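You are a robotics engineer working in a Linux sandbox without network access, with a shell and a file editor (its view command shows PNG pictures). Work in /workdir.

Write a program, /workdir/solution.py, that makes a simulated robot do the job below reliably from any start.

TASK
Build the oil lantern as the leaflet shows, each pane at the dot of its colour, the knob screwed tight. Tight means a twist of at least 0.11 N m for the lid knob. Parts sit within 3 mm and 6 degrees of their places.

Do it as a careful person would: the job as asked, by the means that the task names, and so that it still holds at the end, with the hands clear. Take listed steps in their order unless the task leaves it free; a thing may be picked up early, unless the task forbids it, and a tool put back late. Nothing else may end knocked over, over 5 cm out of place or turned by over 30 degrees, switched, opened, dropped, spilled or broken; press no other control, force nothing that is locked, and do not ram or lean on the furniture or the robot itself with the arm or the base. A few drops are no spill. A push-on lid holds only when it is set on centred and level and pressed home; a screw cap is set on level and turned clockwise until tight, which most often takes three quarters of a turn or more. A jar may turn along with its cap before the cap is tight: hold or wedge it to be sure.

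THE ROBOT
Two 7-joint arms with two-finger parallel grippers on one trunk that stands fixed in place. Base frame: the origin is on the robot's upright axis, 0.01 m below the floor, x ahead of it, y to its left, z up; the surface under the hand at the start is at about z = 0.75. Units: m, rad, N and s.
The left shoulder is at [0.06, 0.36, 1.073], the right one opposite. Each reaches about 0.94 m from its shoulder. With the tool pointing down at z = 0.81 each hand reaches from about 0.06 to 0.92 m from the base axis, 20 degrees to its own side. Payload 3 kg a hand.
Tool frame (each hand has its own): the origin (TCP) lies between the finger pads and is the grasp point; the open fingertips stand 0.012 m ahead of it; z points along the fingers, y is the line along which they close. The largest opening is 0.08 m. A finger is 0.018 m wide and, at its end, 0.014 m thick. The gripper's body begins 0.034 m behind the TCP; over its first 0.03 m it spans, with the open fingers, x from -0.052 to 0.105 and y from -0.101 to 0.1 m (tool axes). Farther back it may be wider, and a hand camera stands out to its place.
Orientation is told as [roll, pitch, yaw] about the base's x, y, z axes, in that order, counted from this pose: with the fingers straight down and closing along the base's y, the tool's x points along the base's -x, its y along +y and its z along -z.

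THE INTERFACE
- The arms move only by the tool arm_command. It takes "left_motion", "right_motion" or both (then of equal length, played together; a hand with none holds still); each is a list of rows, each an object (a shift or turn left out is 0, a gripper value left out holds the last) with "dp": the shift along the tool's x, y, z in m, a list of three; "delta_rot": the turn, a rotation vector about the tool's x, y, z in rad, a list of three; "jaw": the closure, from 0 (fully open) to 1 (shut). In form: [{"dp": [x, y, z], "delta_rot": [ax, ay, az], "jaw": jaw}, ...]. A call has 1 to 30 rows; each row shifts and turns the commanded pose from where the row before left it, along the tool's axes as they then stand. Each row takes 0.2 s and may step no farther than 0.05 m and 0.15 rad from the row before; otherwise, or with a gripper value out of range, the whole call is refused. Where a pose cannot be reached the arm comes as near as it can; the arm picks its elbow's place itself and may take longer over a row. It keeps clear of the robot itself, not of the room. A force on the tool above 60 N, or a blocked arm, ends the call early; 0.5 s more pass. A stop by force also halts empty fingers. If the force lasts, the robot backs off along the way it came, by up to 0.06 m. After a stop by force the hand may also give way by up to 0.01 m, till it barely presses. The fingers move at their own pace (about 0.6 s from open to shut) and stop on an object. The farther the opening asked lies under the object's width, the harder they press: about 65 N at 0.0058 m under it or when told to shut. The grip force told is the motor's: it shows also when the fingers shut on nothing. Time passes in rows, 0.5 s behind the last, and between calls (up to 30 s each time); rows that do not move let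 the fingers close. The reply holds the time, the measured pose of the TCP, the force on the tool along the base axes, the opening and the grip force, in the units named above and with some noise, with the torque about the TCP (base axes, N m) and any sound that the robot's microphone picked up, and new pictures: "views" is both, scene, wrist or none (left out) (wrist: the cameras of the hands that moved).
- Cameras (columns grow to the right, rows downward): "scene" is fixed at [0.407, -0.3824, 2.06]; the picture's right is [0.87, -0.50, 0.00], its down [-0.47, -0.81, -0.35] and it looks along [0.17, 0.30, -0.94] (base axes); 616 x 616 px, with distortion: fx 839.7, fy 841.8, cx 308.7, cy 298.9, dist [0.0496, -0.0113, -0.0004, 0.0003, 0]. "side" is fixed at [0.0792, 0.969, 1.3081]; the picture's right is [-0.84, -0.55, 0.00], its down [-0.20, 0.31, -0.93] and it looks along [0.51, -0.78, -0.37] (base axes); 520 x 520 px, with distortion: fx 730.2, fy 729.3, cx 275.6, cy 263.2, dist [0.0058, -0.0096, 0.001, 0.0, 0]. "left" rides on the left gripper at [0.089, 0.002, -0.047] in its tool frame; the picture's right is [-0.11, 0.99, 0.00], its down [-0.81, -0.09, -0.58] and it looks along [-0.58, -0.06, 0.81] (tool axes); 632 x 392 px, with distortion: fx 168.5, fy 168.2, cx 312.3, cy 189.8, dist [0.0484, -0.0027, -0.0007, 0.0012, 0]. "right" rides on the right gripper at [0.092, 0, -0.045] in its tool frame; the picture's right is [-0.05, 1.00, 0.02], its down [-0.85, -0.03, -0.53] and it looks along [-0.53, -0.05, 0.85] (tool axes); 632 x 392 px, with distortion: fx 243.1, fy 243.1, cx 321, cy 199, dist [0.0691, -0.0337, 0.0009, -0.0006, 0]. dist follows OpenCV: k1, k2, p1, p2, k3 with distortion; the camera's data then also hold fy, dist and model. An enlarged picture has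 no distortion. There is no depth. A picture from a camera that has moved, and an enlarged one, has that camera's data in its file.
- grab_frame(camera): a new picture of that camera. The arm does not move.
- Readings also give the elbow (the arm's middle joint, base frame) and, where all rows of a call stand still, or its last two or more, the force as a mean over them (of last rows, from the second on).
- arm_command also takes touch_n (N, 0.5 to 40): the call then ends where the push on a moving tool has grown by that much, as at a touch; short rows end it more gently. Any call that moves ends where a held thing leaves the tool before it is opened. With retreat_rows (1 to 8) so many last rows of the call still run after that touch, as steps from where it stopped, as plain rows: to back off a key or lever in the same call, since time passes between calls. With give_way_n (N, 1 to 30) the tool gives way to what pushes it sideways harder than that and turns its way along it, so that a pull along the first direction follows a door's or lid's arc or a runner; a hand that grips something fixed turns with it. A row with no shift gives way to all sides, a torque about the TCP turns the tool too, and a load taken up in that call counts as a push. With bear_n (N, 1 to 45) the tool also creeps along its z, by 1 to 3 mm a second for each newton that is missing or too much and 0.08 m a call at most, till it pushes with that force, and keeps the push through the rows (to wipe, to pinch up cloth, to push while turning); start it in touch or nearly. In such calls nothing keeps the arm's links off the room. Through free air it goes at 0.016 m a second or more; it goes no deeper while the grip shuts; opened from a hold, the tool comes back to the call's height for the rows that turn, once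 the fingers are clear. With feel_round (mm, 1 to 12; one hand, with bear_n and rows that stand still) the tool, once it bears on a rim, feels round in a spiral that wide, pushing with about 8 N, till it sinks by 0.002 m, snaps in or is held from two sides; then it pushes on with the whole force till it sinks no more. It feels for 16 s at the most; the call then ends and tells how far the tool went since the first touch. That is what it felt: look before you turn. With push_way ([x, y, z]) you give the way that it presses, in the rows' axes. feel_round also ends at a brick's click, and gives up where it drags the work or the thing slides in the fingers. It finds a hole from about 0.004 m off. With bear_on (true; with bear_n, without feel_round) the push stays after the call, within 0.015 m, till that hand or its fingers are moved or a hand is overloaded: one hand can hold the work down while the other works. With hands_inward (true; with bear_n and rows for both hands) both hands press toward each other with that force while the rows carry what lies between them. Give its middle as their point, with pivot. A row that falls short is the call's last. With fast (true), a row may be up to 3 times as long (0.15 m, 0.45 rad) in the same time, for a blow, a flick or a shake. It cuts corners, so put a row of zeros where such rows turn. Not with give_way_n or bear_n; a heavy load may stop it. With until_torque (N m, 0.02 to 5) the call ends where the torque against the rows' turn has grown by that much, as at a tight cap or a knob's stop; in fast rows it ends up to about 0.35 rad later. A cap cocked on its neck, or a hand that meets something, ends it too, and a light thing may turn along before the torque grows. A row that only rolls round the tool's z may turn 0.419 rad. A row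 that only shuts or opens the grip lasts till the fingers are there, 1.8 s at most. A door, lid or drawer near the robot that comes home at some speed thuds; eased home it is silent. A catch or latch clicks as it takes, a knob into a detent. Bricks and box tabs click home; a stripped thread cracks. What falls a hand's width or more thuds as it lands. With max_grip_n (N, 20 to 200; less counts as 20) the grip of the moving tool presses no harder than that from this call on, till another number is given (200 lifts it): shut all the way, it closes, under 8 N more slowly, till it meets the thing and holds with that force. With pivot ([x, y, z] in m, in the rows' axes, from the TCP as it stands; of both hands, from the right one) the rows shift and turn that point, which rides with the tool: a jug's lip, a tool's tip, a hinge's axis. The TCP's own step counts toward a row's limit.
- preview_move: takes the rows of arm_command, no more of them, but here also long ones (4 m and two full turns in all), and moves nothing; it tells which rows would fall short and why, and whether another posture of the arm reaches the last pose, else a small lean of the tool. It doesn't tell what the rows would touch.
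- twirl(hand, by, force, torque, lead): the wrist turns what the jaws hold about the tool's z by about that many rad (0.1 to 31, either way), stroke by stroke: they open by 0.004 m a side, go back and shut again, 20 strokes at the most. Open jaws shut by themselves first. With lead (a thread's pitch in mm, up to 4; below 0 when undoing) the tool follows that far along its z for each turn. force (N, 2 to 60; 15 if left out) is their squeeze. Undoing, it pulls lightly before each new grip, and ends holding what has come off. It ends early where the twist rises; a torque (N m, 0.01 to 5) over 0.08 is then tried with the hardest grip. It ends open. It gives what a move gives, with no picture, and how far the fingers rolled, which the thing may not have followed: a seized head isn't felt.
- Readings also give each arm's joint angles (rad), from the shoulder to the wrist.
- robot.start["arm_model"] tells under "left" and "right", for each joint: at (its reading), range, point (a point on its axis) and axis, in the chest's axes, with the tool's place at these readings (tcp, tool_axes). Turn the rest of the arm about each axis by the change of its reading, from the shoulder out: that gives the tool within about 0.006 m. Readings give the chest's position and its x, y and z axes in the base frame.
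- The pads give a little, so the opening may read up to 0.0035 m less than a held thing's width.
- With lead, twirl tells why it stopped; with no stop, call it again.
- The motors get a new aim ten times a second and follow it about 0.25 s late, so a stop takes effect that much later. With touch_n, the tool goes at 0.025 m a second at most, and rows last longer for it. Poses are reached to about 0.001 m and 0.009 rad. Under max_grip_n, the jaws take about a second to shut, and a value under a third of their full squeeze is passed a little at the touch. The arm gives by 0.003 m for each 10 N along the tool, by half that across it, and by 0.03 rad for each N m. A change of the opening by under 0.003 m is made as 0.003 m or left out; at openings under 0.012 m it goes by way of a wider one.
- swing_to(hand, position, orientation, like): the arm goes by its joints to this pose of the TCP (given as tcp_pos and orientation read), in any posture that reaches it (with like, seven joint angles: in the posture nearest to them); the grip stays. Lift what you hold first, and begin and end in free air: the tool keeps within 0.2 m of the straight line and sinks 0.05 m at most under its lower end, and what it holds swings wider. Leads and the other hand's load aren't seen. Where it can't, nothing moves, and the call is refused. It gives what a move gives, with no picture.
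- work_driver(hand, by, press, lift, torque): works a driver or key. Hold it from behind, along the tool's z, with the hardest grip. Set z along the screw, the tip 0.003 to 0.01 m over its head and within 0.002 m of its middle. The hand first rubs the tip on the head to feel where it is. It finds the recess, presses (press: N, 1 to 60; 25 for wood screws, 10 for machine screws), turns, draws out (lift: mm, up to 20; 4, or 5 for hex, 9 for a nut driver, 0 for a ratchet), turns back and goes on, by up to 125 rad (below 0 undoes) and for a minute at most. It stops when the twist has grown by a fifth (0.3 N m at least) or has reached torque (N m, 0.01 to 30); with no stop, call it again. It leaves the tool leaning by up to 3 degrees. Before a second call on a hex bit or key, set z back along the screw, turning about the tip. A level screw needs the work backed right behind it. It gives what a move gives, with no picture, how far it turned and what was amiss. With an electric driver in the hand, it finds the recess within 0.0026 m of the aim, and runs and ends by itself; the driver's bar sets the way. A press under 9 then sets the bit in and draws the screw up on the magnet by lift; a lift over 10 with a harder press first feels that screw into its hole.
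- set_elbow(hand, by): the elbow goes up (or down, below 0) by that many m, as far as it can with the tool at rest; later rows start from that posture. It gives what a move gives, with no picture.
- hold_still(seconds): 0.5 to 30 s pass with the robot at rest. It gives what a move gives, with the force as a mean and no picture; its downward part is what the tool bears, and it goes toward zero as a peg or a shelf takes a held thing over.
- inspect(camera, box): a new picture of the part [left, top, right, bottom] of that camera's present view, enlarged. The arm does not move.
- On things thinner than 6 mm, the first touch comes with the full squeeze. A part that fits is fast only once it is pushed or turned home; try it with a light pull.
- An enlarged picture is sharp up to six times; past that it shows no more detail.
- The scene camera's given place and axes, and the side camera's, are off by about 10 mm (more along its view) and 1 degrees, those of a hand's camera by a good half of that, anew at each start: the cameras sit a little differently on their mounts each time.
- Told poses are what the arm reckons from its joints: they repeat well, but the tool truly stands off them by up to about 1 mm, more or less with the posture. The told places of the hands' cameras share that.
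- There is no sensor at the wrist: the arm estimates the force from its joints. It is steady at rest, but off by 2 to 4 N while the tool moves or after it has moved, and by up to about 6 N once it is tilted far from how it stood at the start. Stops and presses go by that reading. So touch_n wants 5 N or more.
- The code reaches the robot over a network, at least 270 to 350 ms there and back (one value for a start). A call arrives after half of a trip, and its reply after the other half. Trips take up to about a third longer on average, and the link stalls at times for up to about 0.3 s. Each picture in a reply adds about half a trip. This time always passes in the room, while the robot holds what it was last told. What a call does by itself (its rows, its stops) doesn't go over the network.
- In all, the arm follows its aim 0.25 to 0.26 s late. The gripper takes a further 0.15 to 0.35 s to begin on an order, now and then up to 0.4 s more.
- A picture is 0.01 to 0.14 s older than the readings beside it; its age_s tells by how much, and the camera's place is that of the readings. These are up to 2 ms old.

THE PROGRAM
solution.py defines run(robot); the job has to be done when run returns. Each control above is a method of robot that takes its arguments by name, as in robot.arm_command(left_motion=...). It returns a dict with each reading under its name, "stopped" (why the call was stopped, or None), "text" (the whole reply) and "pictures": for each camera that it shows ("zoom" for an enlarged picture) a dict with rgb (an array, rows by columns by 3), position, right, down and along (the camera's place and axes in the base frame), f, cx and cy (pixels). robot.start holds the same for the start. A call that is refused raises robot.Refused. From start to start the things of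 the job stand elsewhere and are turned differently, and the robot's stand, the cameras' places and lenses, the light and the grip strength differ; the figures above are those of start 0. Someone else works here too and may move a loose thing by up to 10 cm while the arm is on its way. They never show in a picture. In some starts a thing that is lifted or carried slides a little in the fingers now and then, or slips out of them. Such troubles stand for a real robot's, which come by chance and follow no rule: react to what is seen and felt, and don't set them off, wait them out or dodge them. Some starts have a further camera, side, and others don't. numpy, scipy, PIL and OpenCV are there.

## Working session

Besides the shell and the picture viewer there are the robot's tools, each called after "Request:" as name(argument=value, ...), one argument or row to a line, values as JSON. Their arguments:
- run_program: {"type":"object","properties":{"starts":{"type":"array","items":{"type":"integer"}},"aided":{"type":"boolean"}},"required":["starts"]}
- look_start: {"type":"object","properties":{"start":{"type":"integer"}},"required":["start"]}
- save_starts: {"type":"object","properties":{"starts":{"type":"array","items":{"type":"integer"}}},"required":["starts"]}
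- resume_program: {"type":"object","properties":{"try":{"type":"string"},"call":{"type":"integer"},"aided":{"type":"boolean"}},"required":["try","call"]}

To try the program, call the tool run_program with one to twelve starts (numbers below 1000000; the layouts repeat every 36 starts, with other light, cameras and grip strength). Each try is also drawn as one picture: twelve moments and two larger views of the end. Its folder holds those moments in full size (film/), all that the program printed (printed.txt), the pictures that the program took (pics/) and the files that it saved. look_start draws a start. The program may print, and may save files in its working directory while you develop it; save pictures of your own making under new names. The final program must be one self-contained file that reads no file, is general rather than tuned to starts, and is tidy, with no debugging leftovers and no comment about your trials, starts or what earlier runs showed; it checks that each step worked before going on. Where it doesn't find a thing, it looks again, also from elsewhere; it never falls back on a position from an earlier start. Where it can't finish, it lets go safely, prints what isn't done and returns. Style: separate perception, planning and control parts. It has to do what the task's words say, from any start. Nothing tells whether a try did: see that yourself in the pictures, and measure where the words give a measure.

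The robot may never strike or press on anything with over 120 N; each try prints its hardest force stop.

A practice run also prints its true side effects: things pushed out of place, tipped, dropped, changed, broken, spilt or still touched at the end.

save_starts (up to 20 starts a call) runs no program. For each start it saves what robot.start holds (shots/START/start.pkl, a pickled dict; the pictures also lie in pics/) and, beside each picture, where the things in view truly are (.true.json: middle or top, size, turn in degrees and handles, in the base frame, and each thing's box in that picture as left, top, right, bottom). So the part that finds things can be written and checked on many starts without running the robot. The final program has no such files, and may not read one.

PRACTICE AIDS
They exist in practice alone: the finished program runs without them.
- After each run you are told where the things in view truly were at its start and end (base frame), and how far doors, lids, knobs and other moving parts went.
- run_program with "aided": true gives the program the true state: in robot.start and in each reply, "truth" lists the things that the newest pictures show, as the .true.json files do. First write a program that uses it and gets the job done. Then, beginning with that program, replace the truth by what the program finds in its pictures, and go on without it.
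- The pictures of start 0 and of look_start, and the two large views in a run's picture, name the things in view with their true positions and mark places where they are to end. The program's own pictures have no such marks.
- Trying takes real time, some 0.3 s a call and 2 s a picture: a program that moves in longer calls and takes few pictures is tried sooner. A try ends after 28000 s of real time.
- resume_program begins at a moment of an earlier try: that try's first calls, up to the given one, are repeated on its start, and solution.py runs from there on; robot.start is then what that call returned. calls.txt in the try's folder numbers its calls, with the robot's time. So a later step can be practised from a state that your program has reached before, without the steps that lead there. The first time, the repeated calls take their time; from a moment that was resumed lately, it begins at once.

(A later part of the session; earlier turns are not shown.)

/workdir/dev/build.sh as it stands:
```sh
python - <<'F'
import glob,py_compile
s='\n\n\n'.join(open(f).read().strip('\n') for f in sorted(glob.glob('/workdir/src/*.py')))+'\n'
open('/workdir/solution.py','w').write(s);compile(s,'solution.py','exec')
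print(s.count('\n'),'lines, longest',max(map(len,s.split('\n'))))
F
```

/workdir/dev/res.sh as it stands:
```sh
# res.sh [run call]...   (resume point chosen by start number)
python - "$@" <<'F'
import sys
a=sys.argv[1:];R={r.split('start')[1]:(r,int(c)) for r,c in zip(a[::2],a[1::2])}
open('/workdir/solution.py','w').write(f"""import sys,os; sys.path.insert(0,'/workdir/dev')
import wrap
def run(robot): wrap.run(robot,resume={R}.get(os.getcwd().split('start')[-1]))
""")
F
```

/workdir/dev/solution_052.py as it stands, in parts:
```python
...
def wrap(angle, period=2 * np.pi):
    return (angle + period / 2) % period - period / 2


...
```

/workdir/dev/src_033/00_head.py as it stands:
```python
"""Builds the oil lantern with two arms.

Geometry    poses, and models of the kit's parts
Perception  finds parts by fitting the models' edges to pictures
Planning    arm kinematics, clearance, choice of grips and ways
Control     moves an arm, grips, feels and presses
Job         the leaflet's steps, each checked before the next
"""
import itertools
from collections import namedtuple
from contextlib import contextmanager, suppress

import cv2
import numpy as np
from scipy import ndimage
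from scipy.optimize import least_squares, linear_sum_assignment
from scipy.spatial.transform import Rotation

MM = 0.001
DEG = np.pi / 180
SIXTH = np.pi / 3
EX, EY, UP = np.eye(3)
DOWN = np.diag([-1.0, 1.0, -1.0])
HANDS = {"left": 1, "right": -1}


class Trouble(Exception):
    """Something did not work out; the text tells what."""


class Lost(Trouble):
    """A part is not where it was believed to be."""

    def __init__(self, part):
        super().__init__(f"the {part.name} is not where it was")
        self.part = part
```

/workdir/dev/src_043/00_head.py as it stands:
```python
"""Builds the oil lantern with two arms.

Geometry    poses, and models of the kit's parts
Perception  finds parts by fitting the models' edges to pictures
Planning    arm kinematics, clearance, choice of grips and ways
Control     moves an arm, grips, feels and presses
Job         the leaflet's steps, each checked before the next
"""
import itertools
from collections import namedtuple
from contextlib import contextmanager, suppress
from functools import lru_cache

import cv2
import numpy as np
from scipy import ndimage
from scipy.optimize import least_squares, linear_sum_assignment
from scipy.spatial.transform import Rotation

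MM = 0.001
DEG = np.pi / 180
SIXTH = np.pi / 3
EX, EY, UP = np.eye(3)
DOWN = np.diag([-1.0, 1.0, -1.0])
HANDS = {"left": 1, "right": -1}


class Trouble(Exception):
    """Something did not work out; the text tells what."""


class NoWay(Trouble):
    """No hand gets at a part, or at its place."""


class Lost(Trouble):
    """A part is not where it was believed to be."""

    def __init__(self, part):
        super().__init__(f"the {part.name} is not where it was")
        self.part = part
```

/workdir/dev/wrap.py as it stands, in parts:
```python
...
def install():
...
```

```bash
cd /workdir/src; cat 60_job.py; cat ../dev/wrap.py ../dev/ev.py ../dev/chk.py; cat ../solution.py
```

```text
# ---------------------------------------------------------------------------
# Job
# ---------------------------------------------------------------------------

class Builder:
    """Takes the leaflet's steps in their order."""

    TRIES = 8
    # The knob: a stroke's angle, the twist that counts as tight, and the push of each stroke.
    STROKE, TWIST = 4.6, 0.17
    RUNNING, TESTING = [15] * 7, [30, 37, 45]
    # Tries at a seat: the aim's shift along the tool's x and y (mm), and the push to feel round with.
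    PECKING = [(0, 0, 0), (-0.9, 0, 0), (0.6, 0, 0), (-1.7, 0, 8), (-0.5, 0.9, 0), (-0.5, -0.9, 12),
               (-0.5, 0, 25)]
    # The knob's thread may catch at a mere touch; drawing back would then lift the lid.
    FEELING = [(0, 0, 10), (0, 0, 12), (0, 0, 15)]

    def __init__(self, robot):
        self.world = World()
        self.body, self.planner = Body(robot, self.world), Planner(self.world)
        self.scout = Scout(self.body, self.world)
        self.steps, self.lost, self.twist, self.finished = [], None, 0.0, False

    @property
    def tight(self):
        return self.twist > self.TWIST

    def build(self):
        scout = self.scout
        for action in (scout.survey, scout.map_clutter, scout.name_panes,
                       self.lay_out_steps, self.make_room):
            self.persist(action)
        self.assemble()
        print(f"The lantern is built; the knob took a twist of {self.twist:.2f} N m.")

    def assemble(self):
        for _ in range(3 * len(self.world.kit)):
            if self.finished:
                return self.body.park()
            self.persist(self.advance)
        raise Trouble("the work does not get on")

    def lay_out_steps(self):
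        """Lists for each step its parts, with the seats that each may take."""
        world, base = self.world, self.world.base
        sockets = [Seat(base, socket, TENON, bearing(socket), 3) for socket in SOCKETS]
        sockets.sort(key=lambda seat: -seat.pose.p[0])
        sides = {f"{colour} pane": Seat(base, (a + b) / 2, POST_HEIGHT + 12, bearing(b - a), 2)
                 for colour, a, b in zip(name_colours(world.dots), SOCKETS, np.roll(SOCKETS, -1, 0))}
        self.steps = [
            {world.dish: [Seat(base, UP * RECESS_FLOOR, BASE_TOP - RECESS_FLOOR)]},
            {world.cup: [Seat(world.dish, UP * 3, 12)]},
            {world.candle: [Seat(world.cup, UP * 2.8, 19.6)]},
            {post: sockets for post in world.posts},
            {pane: [sides[pane.name]] for pane in world.panes},
            {world.crown: [Seat(base, UP * (BASE_TOP + POST_HEIGHT), 12.4, turns=6)]},
            {world.bowl: [Seat(world.crown, UP * -0.4, 10.5)]},
            {world.lid: [Seat(world.bowl, UP * 15.8, 5.8)]},
            {world.knob: [Seat(world.lid, UP * 28, 4.6)]}]

    def undone(self):
        """Step by step, the parts that are not yet in place, each with a free seat."""
        free = self.world.free
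        steps = [[(part, free(seats)[0]) for part, seats in step.items() if part.seat not in seats]
                 for step in self.steps]
        return [wants for wants in steps if wants]

    def persist(self, action):
        for tries_left in reversed(range(self.TRIES)):
            try:
                self.recover()
                return action()
            except Trouble as trouble:
                if not tries_left:
                    raise
                if isinstance(trouble, Lost):
                    self.lost = trouble.part

    def recover(self):
        """Puts down what a hand still holds, and finds what is lost or missing."""
        for arm in self.body.arms.values():
            if arm.held:
                self.put_down(arm)
        self.scout.survey()
        if self.lost:
            seats = sum((step.get(self.lost, []) for step in self.steps), self.world.slots_for(self.lost))
            self.scout.find_again(self.lost, seats)
            self.lost = None

    @contextmanager
    def attempt(self, pose):
        """Notes the tool pose as one to avoid, should something go wrong there."""
        try:
            yield
        except Trouble:
            self.world.mishaps.append(pose)
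            raise

    def make_room(self):
        """Moves the parts away from the base that the growing lantern would hem in."""
        moves = [(part, seats[k % len(seats)]) for step in self.steps
                 for k, (part, seats) in enumerate(step.items())]
        for k, (part, seat) in enumerate(moves):
            if not part.seat and k > 2:
                plan = self.planner.forethought(part, seat, moves[:k])
                if plan.hand:
                    self.bring([(part, plan.seat)])

    def advance(self):
        """Takes the next step; a part that has fallen over is first stood up, as soon as it can be."""
        if not self.undone():
            return self.true_up() if self.tight else self.tighten()
        wants = self.undone()[0]
        standing = [(part, seat) for part, seat in wants if not part.lies]
        fallen = [part for part, _ in wants if part.lies]
        for part in filter(self.planner.graspable, fallen):
            with suppress(NoWay):
                return self.bring([(part, stand) for stand in self.planner.stands(part)])
        try:
            self.bring(standing)
        except NoWay:
            if not fallen:
                raise
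            self.drag(fallen[0])

    def drag(self, part):
        """Draws a fallen part to where a hand gets at it."""
        hand, start, end = self.planner.dragging(part)
        self.world.mishaps.append(start)
        self.body.go_over(self.body.arms[hand], start, 0)
        self.lost = part
        self.body.arms[hand].wipe(start, end)
        self.world.move(part, part.pose.shifted((end.p - start.p) / 2))

    def bring(self, wants):
        """Brings one of the parts to its seat, or nearer to it."""
        for _ in range(4):
            plan = self.planner.choose(wants)
            arm, part, believed = self.body.arms[plan.hand], plan.part, plan.part.pose
            with self.attempt(believed @ plan.grip):
                self.body.go_over(arm, believed @ plan.grip, opening(part, plan.pinch))
                self.scout.locate(arm.camera, part, 5 * MM, np.pi)
                if norm(part.pose.p - believed.p) < 4 * MM and part.pose.angle_to(believed) < 5 * DEG:
                    self.take(arm, plan)
                    return self.put(arm, plan.seat)
            wants = [want for want in wants if want[0] is part]
        raise Trouble(f"the {part.name} cannot be measured")

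    def take(self, arm, plan):
        part = plan.part
        goal = part.pose @ plan.grip
        clear = 30 * MM if part.lies else part.cloud[:, 2].max() - arm.bulk().lowest(goal) + 6 * MM
        back = clear * (way_out(goal) if part.lies else UP)
        arm.lower(goal.shifted(back))
        if not self.scout.sees(arm.camera, part, 4 * MM, 5 * DEG):
            raise Lost(part)
        goal = part.pose @ plan.grip
        arm.settle(goal.shifted(back), MM)
        if part.lies:
            arm.dip(goal, deeper=3 * MM * (arm.bulk().lowest(goal) < part.floor + MM))
        else:
            arm.lower(goal)
        arm.hold(part, plan.pinch)
        depth, part.seat = part.seat.depth if part.seat else 0, None
        arm.move(arm.aim.shifted(UP * (depth + 10) * part.scale), step=8 * MM)

    def put(self, arm, seat):
        """Sets the held part into the seat, lets go, and looks whether it sits right."""
        part = arm.held
        cost, turn = self.planner.placing(arm, seat)
        if cost == np.inf:
            raise Trouble(f"the {part.name} cannot be set in as it is held")
        with self.attempt(seat.pose @ turn @ arm.grip):
            self.insert(arm, seat, turn)
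            # Round parts go toward the lantern's axis, so that their play does not add up.
            stacked = part.shape.round and part.shape is not KNOB
            inward = level((seat.pose.p + seat.holder.root.pose.p) / 2 - part.pose.p)
            arm.let_go(opening(part, arm.pinch), inward * stacked)
            self.world.found(part, seat.pose @ turn, seat if seat.holder.shape else None)
            self.scout.locate(arm.camera, part, 0 if part.root is self.world.base else 4 * MM, np.pi)
            if part.seat and not seat.holds(part.pose):
                raise Lost(part)

    def insert(self, arm, seat, turn):
        """Lowers the part into the seat; where it stands on the rim, aims anew, then feels round."""
        def goal(height):
            return (seat.pose @ turn @ arm.grip).shifted(UP * height)

        def look(*search):
            if seat.holder.shape:
                self.scout.locate(arm.camera, seat.holder, *search)
            self.scout.check_grip(arm)

        mouth, end = seat.depth * arm.held.scale, last_drop(arm.held, arm.pinch, seat)
        home = end + (min(0.55 * mouth, 4 * MM) or 4 * MM)
        self.body.go_over(arm, goal(mouth + 35 * MM))
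        look(5 * MM, np.pi)
        arm.lower(goal(mouth + 15 * MM))
        for x, y, push in self.FEELING if arm.held.shape is KNOB else self.PECKING:
            look()
            aside = level(arm.aim.R @ (x, y, 0)) * MM
            arm.settle(goal(mouth + 12 * MM).shifted(aside), 0.7 * MM)
            arm.touch(goal((end if mouth else 0) - 3 * MM).shifted(aside))
            if push and arm.pose.p[2] > goal(home).p[2]:
                arm.feel(push, 2.5 * MM)
            if arm.pose.p[2] < goal(home).p[2]:
                return
            arm.move(Pose(level(arm.aim.p) + UP * max(goal(mouth + 15 * MM).p[2], arm.aim.p[2] + 10 * MM),
                          arm.aim.R), step=8 * MM)
        raise Trouble(f"the {arm.held.name} does not go in")

    def put_down(self, arm):
        rests = self.planner.rests(arm.held)
        if not rests:
            raise Trouble(f"there is no room for the {arm.held.name}")
        self.put(arm, min(rests, key=lambda rest: self.planner.placing(arm, rest)[0]))

    def at_knob(self, arm, start):
        """The tool pose that grips the seated knob, with the last joint at the start angle."""
        pose = tool_pose(self.world.knob.point(UP * (KNOB_PINCH.tips + 1)) + 12 * MM * UP)
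        return pose.turned(UP * (start - roll(arm.hand, pose)))

    def over_knob(self, start):
        """Brings the nearer hand over the knob and measures where that is; gives the arm."""
        knob = self.world.knob
        arm = self.body.nearest(knob.pose.p)
        self.body.go_over(arm, self.at_knob(arm, start), opening(knob, KNOB_PINCH))
        self.scout.locate(arm.camera, knob, 2 * MM)
        return arm

    def grip_knob(self, arm, start):
        arm.settle(self.at_knob(arm, start), 0.6 * MM)
        arm.shut(self.world.knob, KNOB_PINCH)

    def tighten(self):
        """Screws the knob down till the twist is enough. Pressing keeps the lid from turning along."""
        def torque(**options):
            return np.mean([arm.wring(0.06, **options) for _ in range(20)])

        world, half = self.world, self.STROKE / 2
        arm = self.over_knob(half)
        for press in self.RUNNING + self.TESTING:
            testing = press in self.TESTING
            self.grip_knob(arm, half)
            with arm.bearing_down(press):
                arm.wring(half if testing else self.STROKE, bear_n=press)
                loaded = testing and torque(bear_n=press)
            arm.open(opening(world.knob, KNOB_PINCH))
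            if testing:
                arm.wring(roll(arm.hand, arm.aim))
                self.twist = loaded - torque()
            arm.wring(roll(arm.hand, arm.aim) - half)
            arm.aim_anew()
            if self.tight:
                return
            self.scout.sees(arm.camera, world.lid, 4 * MM, np.pi)
            self.scout.sees(arm.camera, world.knob, 2 * MM)
        raise Trouble("the knob does not get tight")

    def true_up(self):
        """Looks whether the top still sits right, and brings it back onto the axis by the knob."""
        world, arm = self.world, self.over_knob(0)
        inward = level(world.base.pose.p - world.knob.pose.p)
        if world.lid.pose.lean > 4 * DEG:
            raise Lost(world.lid)
        self.finished = norm(inward) < 1.8 * MM
        if not self.finished:
            self.grip_knob(arm, 0)
            arm.let_go(opening(world.knob, KNOB_PINCH), inward)

    def give_up(self, reason):
        """Sets down what is held, takes the hands away, and tells what is left to do."""
        for arm in self.body.arms.values():
            with suppress(Trouble):
                if arm.held:
                    self.put_down(arm)
            with suppress(Trouble):
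                if arm.held:
                    arm.touch(arm.aim.shifted(UP * (self.world.table - arm.aim.p[2])))
                    arm.open(opening(arm.held, arm.pinch))
        with suppress(Trouble):
            self.body.park()
        left = [f"setting in the {part.name}" for wants in self.undone() for part, _ in wants]
        left += [] if self.tight else ["tightening the knob"]
        print(f"Stopped: {reason}. Not done: {', '.join(left) if self.steps else 'all of the job'}.")


def run(robot):
    builder = Builder(robot)
    try:
        builder.build()
    except Exception as reason:
        builder.give_up(reason)
"""dev wrapper: logs + overlays + snapshots"""
import sys,os,pickle,time,traceback,glob
sys.path.insert(0,'/workdir/dev')
import lib as L
from lib import np,cv2,MM,DEG
class Log:
    n=0;t=0;truth=[];k=0;robot=None;views=[];sides=[]
def log(*a): print(f'{Log.n:3d} {Log.t:5.0f}',*a,file=Log.f,flush=True)
class Proxy:
    def __getattr__(s,name):
        if name.startswith('__'): raise AttributeError(name)
        f=getattr(Log.robot,name)
        if name in('start','Refused'): return f
        def g(**k):
            r=f(**k);Log.n+=1;Log.t=r.get('time_s',Log.t)
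            if r.get('truth') and r.get('pictures'): Log.truth=r['truth']
            if name not in('inspect','grab_frame'):
                h=k.get('hand') or ('left' if 'left_motion' in k else 'right')
                print(Log.n,h,r.get(h+'_tcp_pos'),r.get(h+'_orientation'),r.get(h+'_joint angles'),r.get(h+'_elbow'),file=open('joints.txt','a'))
                extra=[l.replace("the force on the tool changed by as much as was asked; the commanded pose now lies on the row's line, as far along as the tool got",'touch') for l in r['text'].split('\n') if not l.startswith(('left_','right_','time_s','chest','left joints','right joints','stops so far'))]
                if name=='set_elbow': log('   elbow',r.get(h+'_elbow'))
                elif extra: log('   !',h,r.get(h+'_tcp_pos'),r.get(h+'_ft_force'),r.get(h+'_width'),*extra)
            return r
        return g
def hook(owner,name,after,before=None):
    f=getattr(owner,name)
    def g(*a,**k):
        if before: before(*a,**k)
        t=time.process_time()
        try: r=f(*a,**k)
        except L.Trouble as e:
            if not hasattr(e,'told'): e.told=1;log('TROUBLE',name,e)
            raise
        Log.dt=time.process_time()-t
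        if after: after(r,*a,**k)
        return r
    setattr(owner,name,g)
def terr(part):
    key=part.name if 'pane' in part.name or 'rack' in part.name else {'lid':'pierced','candle':'votive'}.get(part.name,part.name)
    C=[np.array(t['centre']) for t in Log.truth if key in t['name']]
    if not C: return ''
    c=min(C,key=lambda c:L.norm(c-part.middle));return 'true'+str(((part.point((0,0,(part.shape.low[2]+part.shape.high[2])/2))-c)/MM).round(1))
def shown(kind,r,view,part,others,**extra):
    Log.k+=1;p=part.at(r[1])
    log(f'  #{Log.k} {kind} {part.name} {r[0]:.2f} d{((p.pose.p-part.pose.p)/MM).round(1)} r{(L.rotvec(p.pose.R@part.pose.R.T)/DEG).round(1)}',terr(p),f'{Log.dt:.1f}s')
    im=L.overlay(view,[p],others);cv2.putText(im,f'{part.name} {r[0]:.2f}',(5,im.shape[0]-8),0,0.6,(0,255,255),2);cv2.imwrite(f'ov/{Log.k}.jpg',im)
    kept,view.kept=view.kept,{}
    pickle.dump((kind,view,(part.name,part.pose,part.scale,bool(part.seat),len(part.shape.solids)),[(o.name,o.pose,o.scale) for o in others],r,extra,terr(p)),open(f'ov/{Log.k}.pkl','wb'));view.kept=kept
def install():
    hook(L,'recognise',lambda r,v,p,o,*a:shown('see',r,v,p,o,args=a))
    hook(L,'recognise_held',lambda r,v,p,t,o:shown('held',r,v,p,o,tool=t))
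    hook(L.Scout,'sight_base',lambda r,s,c,g,d:shown('gauge '+c.name,(r[1],r[2].pose),r[0],g,()))
    hook(L.Scout,'find_base',lambda r,s:log('BASE',s.world.base.pose.p,round(s.world.base.scale*1e3,4),[round(t['size'][0]/.1418,3) for t in Log.robot.start.get('truth',[]) if 'crown' in t['name']],L.name_colours(s.world.dots),[(c.fix.p/MM,L.rotvec(c.fix.R)/DEG) for c in [a.camera for a in s.body.arms.values()]]))
    hook(L.Scout,'name_panes',lambda r,s:log('PANES',[(p.name,terr(p)) for p in s.world.panes]))
    hook(L.Planner,'choose',lambda p,s,w:log(f'PLAN {p.part.name} {p.hand} cost {p.cost:.1f} w{p.pinch.width} tilt {L.tool_tilt(p.part.pose@p.grip)/DEG:.0f} roll {L.roll(p.hand,p.part.pose@p.grip):.1f} at {p.part.pose.p} -> {p.seat.holder.name} {Log.dt:.1f}s'))
    hook(L.Arm,'settle',lambda r,a,p,w:log('   settle',((a.pose.p-p.p)/MM).round(1),(L.rotvec(a.pose.R@p.R.T)/DEG).round(1)))
    hook(L.Arm,'touch',lambda r,a,p,*x:log('   touched' if r else '   reached',((a.pose.p-p.p)/MM).round(1),(L.rotvec(a.pose.R@p.R.T)/DEG).round(1)))
    hook(L.Arm,'shut',lambda r,a,p,*x,**k:log('   shut',p.name,(a.width/p.scale).round(1)))
    hook(L.Planner,'dragging',lambda r,s,p:log('NUDGE',p.name,r[0],r[1].p,round(L.tool_tilt(r[1])/DEG),r[2].p,round(r[1].angle_to(r[2]),1),f'{Log.dt:.0f}s'))
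    hook(L.Arm,'wipe',lambda r,a,p,s:log('   wiped',a.pose.p))
    def putting(b,a,s): Log.part=a.held
    hook(L.Builder,'put',lambda r,b,a,s:log('PLACED',Log.part.name,((Log.part.pose.p-s.pose.p)/MM).round(1),s.holder.name),putting)
    hook(L.Builder,'give_up',None,lambda b,r:log('SAY give up',traceback.format_exc() if not isinstance(r,L.Trouble) else r))
    def sides(r,vs,p,o):
        Log.sides.append((r,vs,p,o))
    def rounded(r,s,p,seats):
        if Log.sides:
            r_,vs,q,o=max(Log.sides,key=lambda x:x[0][0])
            for v in vs: shown('side',r_,v,q,o)
        log('ROUND',p.name,r,bool(p.seat),p.pose.p,round(p.pose.lean/DEG),[round(float(x[0][0]),2) for x in Log.sides],f'{Log.dt:.0f}s');Log.sides.clear()
    hook(L,'recognise_from_sides',sides);hook(L.Scout,'look_round',rounded)
    def clut(r,v,t,k):
        Log.k+=1;im=v.rgb[...,::-1].copy()
        for u in v.project(r): cv2.circle(im,tuple(int(a) for a in u),1,(255,0,255),-1)
        cv2.imwrite(f'ov/{Log.k}.jpg',im);log(f'  #{Log.k} clutter',len(r))
    hook(L,'find_clutter',clut)
    hook(L.Arm,'wring',lambda r,a,ang,**k:log('   wring',round(ang,1),k,a.pose.p,r) if abs(ang)>.1 else print(r,end=' ',file=Log.f))
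    def snap(b,*a): pickle.dump((b,Log.k),open(f'snap/{Log.n}.pkl','wb'));log('---')
    hook(L.Builder,'recover',None,snap);hook(L.Builder,'advance',None)
def named(name):
    return getattr(L,(name if 'rack' in name else name.split()[-1]).upper().replace(' ','_'))
class OldPinch:
    def __new__(c,*a): return L.Pinch(*a[:len(L.Pinch._fields)])
class Old(pickle.Unpickler):
    def find_class(s,m,n): return OldPinch if n=='Pinch' else super().find_class(m,n)
def load(path):
    b,k=Old(open(path,'rb')).load()
    for a in b.body.arms.values():
        if not hasattr(a,'joints'): a.joints=np.zeros(7);a.easy_joints=[0,0,0,2.1,0,1,0]
    if not hasattr(b,'twist'): b.twist=0.2*b.__dict__.pop('tight',0)
    if not hasattr(b.scout,'doubted'): b.scout.doubted=set()
    for p in b.world.kit+[b.world.leaflet]: p.shape=named(p.name)
    return b,k
def run(robot,resume=None,job=None):
    Log.robot=robot;Log.f=open('log.txt','w');os.makedirs('ov',exist_ok=True);os.makedirs('snap',exist_ok=True);install();t=time.time()
    try:
        if resume:
            b,Log.k=load(f'/workdir/runs/{resume[0]}/snap/{resume[1]}.pkl');Log.n=resume[1]
            if b.steps and not b.world.dish.seat: b.persist(b.make_room)
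            (job or L.Builder.assemble)(b)
        elif job: job(L.Builder(Proxy()))
        else: L.run(Proxy())
        log('END')
    except Exception: log(traceback.format_exc())
    log('real',round(time.time()-t),'cpu',round(time.process_time()));print(' '*3000)
import sys,glob,re
for d in sorted(glob.glob(f'/workdir/runs/{sys.argv[1]}*')):
    out=[];pecks=0
    for l in open(d+'/log.txt'):
        w=l.split()
        if 'PLACED' in l:
            h=l.split(']')[-1].strip();out.append('+' if h=='base' else '>'+h.split()[-1])
        elif 'TROUBLE' in l: out.append(f"{w[0]}<{' '.join(w[4:]).replace('is not where it was','lost').replace('the ','')[:45]}>")
        elif 'ROUND' in l:
            m=re.search(r'(True|False) (True|False) \[(.*?)\] (\d+)',l);out.append('R:'+('no' if m[1]=='False' else 'seat' if m[2]=='True' else f'{m[4]}@{float(m[3].split()[2])*1000:.0f}'))
        elif 'NUDGE' in l: out.append('drag')
        elif 'left the tool' in l: out.append('SLIP')
        elif 'SAY' in l or 'Error' in l: out.append(l.strip()[:90])
        elif ' real ' in l: out.append(l.strip())
        pecks+='touched' in l
    print(d.split('/')[-1],' '.join(out).replace('+ +','++').replace('+ +','++')[:int((sys.argv+[900])[2])],'touches',pecks)
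from lib import *
import wrap as W
ims=[]
for d in sorted(glob.glob(f'/workdir/runs/{sys.argv[1]}*')):
    print(d.split('/')[-1],open(d+'/printed.txt').read().strip()[:200])
    im=cv2.imread(d+'/film.png')[600:,120:520].copy();cv2.putText(im,d.split('start')[-1],(5,22),0,.8,(0,255,255),2);ims.append(im)
while len(ims)%4: ims.append(0*ims[0])
cv2.imwrite('/tmp/a.png',np.vstack([np.hstack(ims[k:k+4]) for k in range(0,len(ims),4)]))
import sys,os; sys.path.insert(0,'/workdir/dev')
import wrap
def run(robot): wrap.run(robot,resume={}.get(os.getcwd().split('start')[-1]))
```

```bash
cd /workdir; sed -i '/^from scipy import ndimage$/d' src/00_head.py; bash dev/build.sh; python -c "import solution; print('ok')"; cp solution.py dev/solution_052.py; cat dev/lib.py | head -30; bash dev/res.sh; cd dev; python -c "import wrap; wrap.install(); print('wrap ok')"
```

```text
2262 lines, longest 108
ok
import sys,pickle,glob,time,json; sys.path.insert(0,'/workdir/dev')
for f in sorted(glob.glob('/workdir/src/*.py')): exec(compile(open(f).read(),f,'exec'))
from mont import mont
np.set_printoptions(precision=3,suppress=True,linewidth=170)
def overlay(v,parts,others=(),crop=None,col=(0,255,0),r=6):
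    im=v.rgb[...,::-1].copy();U=[]
    for p in parts:
        U.append(v.project(seen_edges(v,p,others)[0]))
    U=np.vstack(U) if U else np.zeros((0,2))
    if crop and len(U):
        c=(U.min(0)+U.max(0))/2;h=np.ptp(U,axis=0).max()*0.65;k=crop/2/h
        A=np.array([[k,0,crop/2-k*c[0]],[0,k,crop/2-k*c[1]]]);im=cv2.warpAffine(im,A,(crop,crop),flags=cv2.INTER_CUBIC);U=U@A[:,:2].T+A[:,2]
    for u in U: cv2.circle(im,tuple(int(a) for a in np.round(u*8)),r,col,-1,cv2.LINE_AA,3)
    return im
def shot(s):
    S=pickle.load(open(f'/workdir/shots/{s}/start.pkl','rb'))
    T=json.load(open(glob.glob(f'/workdir/shots/{s}/pics/*scene.true.json')[0]))
    return S,(T if isinstance(T,list) else T.get('things',T))
SHOTS=list(range(20))+[36,40,72]
def load4(path):
    C={h:Pose(*c) for h,c in pickle.load(open('/workdir/dev/cal4.pkl','rb')).items()};V={}
    for n,k,r,t in pickle.load(open(path,'rb')):
        if n in('inspect','grab_frame'):
            p=list(r['pictures'].values())[0];v=View(p,camera_pose(p)@C.get(k['camera'],Pose()));v.truth=r.get('truth');v.camera=k['camera'];V.setdefault(t,[]).append(v)
    return V
def genfit(views,model,x0,sig,Ls=(4,3,2,1.5,1,0.7,0.5,0.5),others=()):
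    """model(x)->Part"""
    x0=np.array(x0,float)+np.random.default_rng(0).random(len(x0))*0.01;x=x0.copy();sig=np.array(sig,float)
    def pts(p,v):
        E=p.shape.edges(p.pose.local(v.pose.p)/p.scale);return p.point(E[:,:3]),E[:,3:]@p.pose.R.T
wrap ok
```

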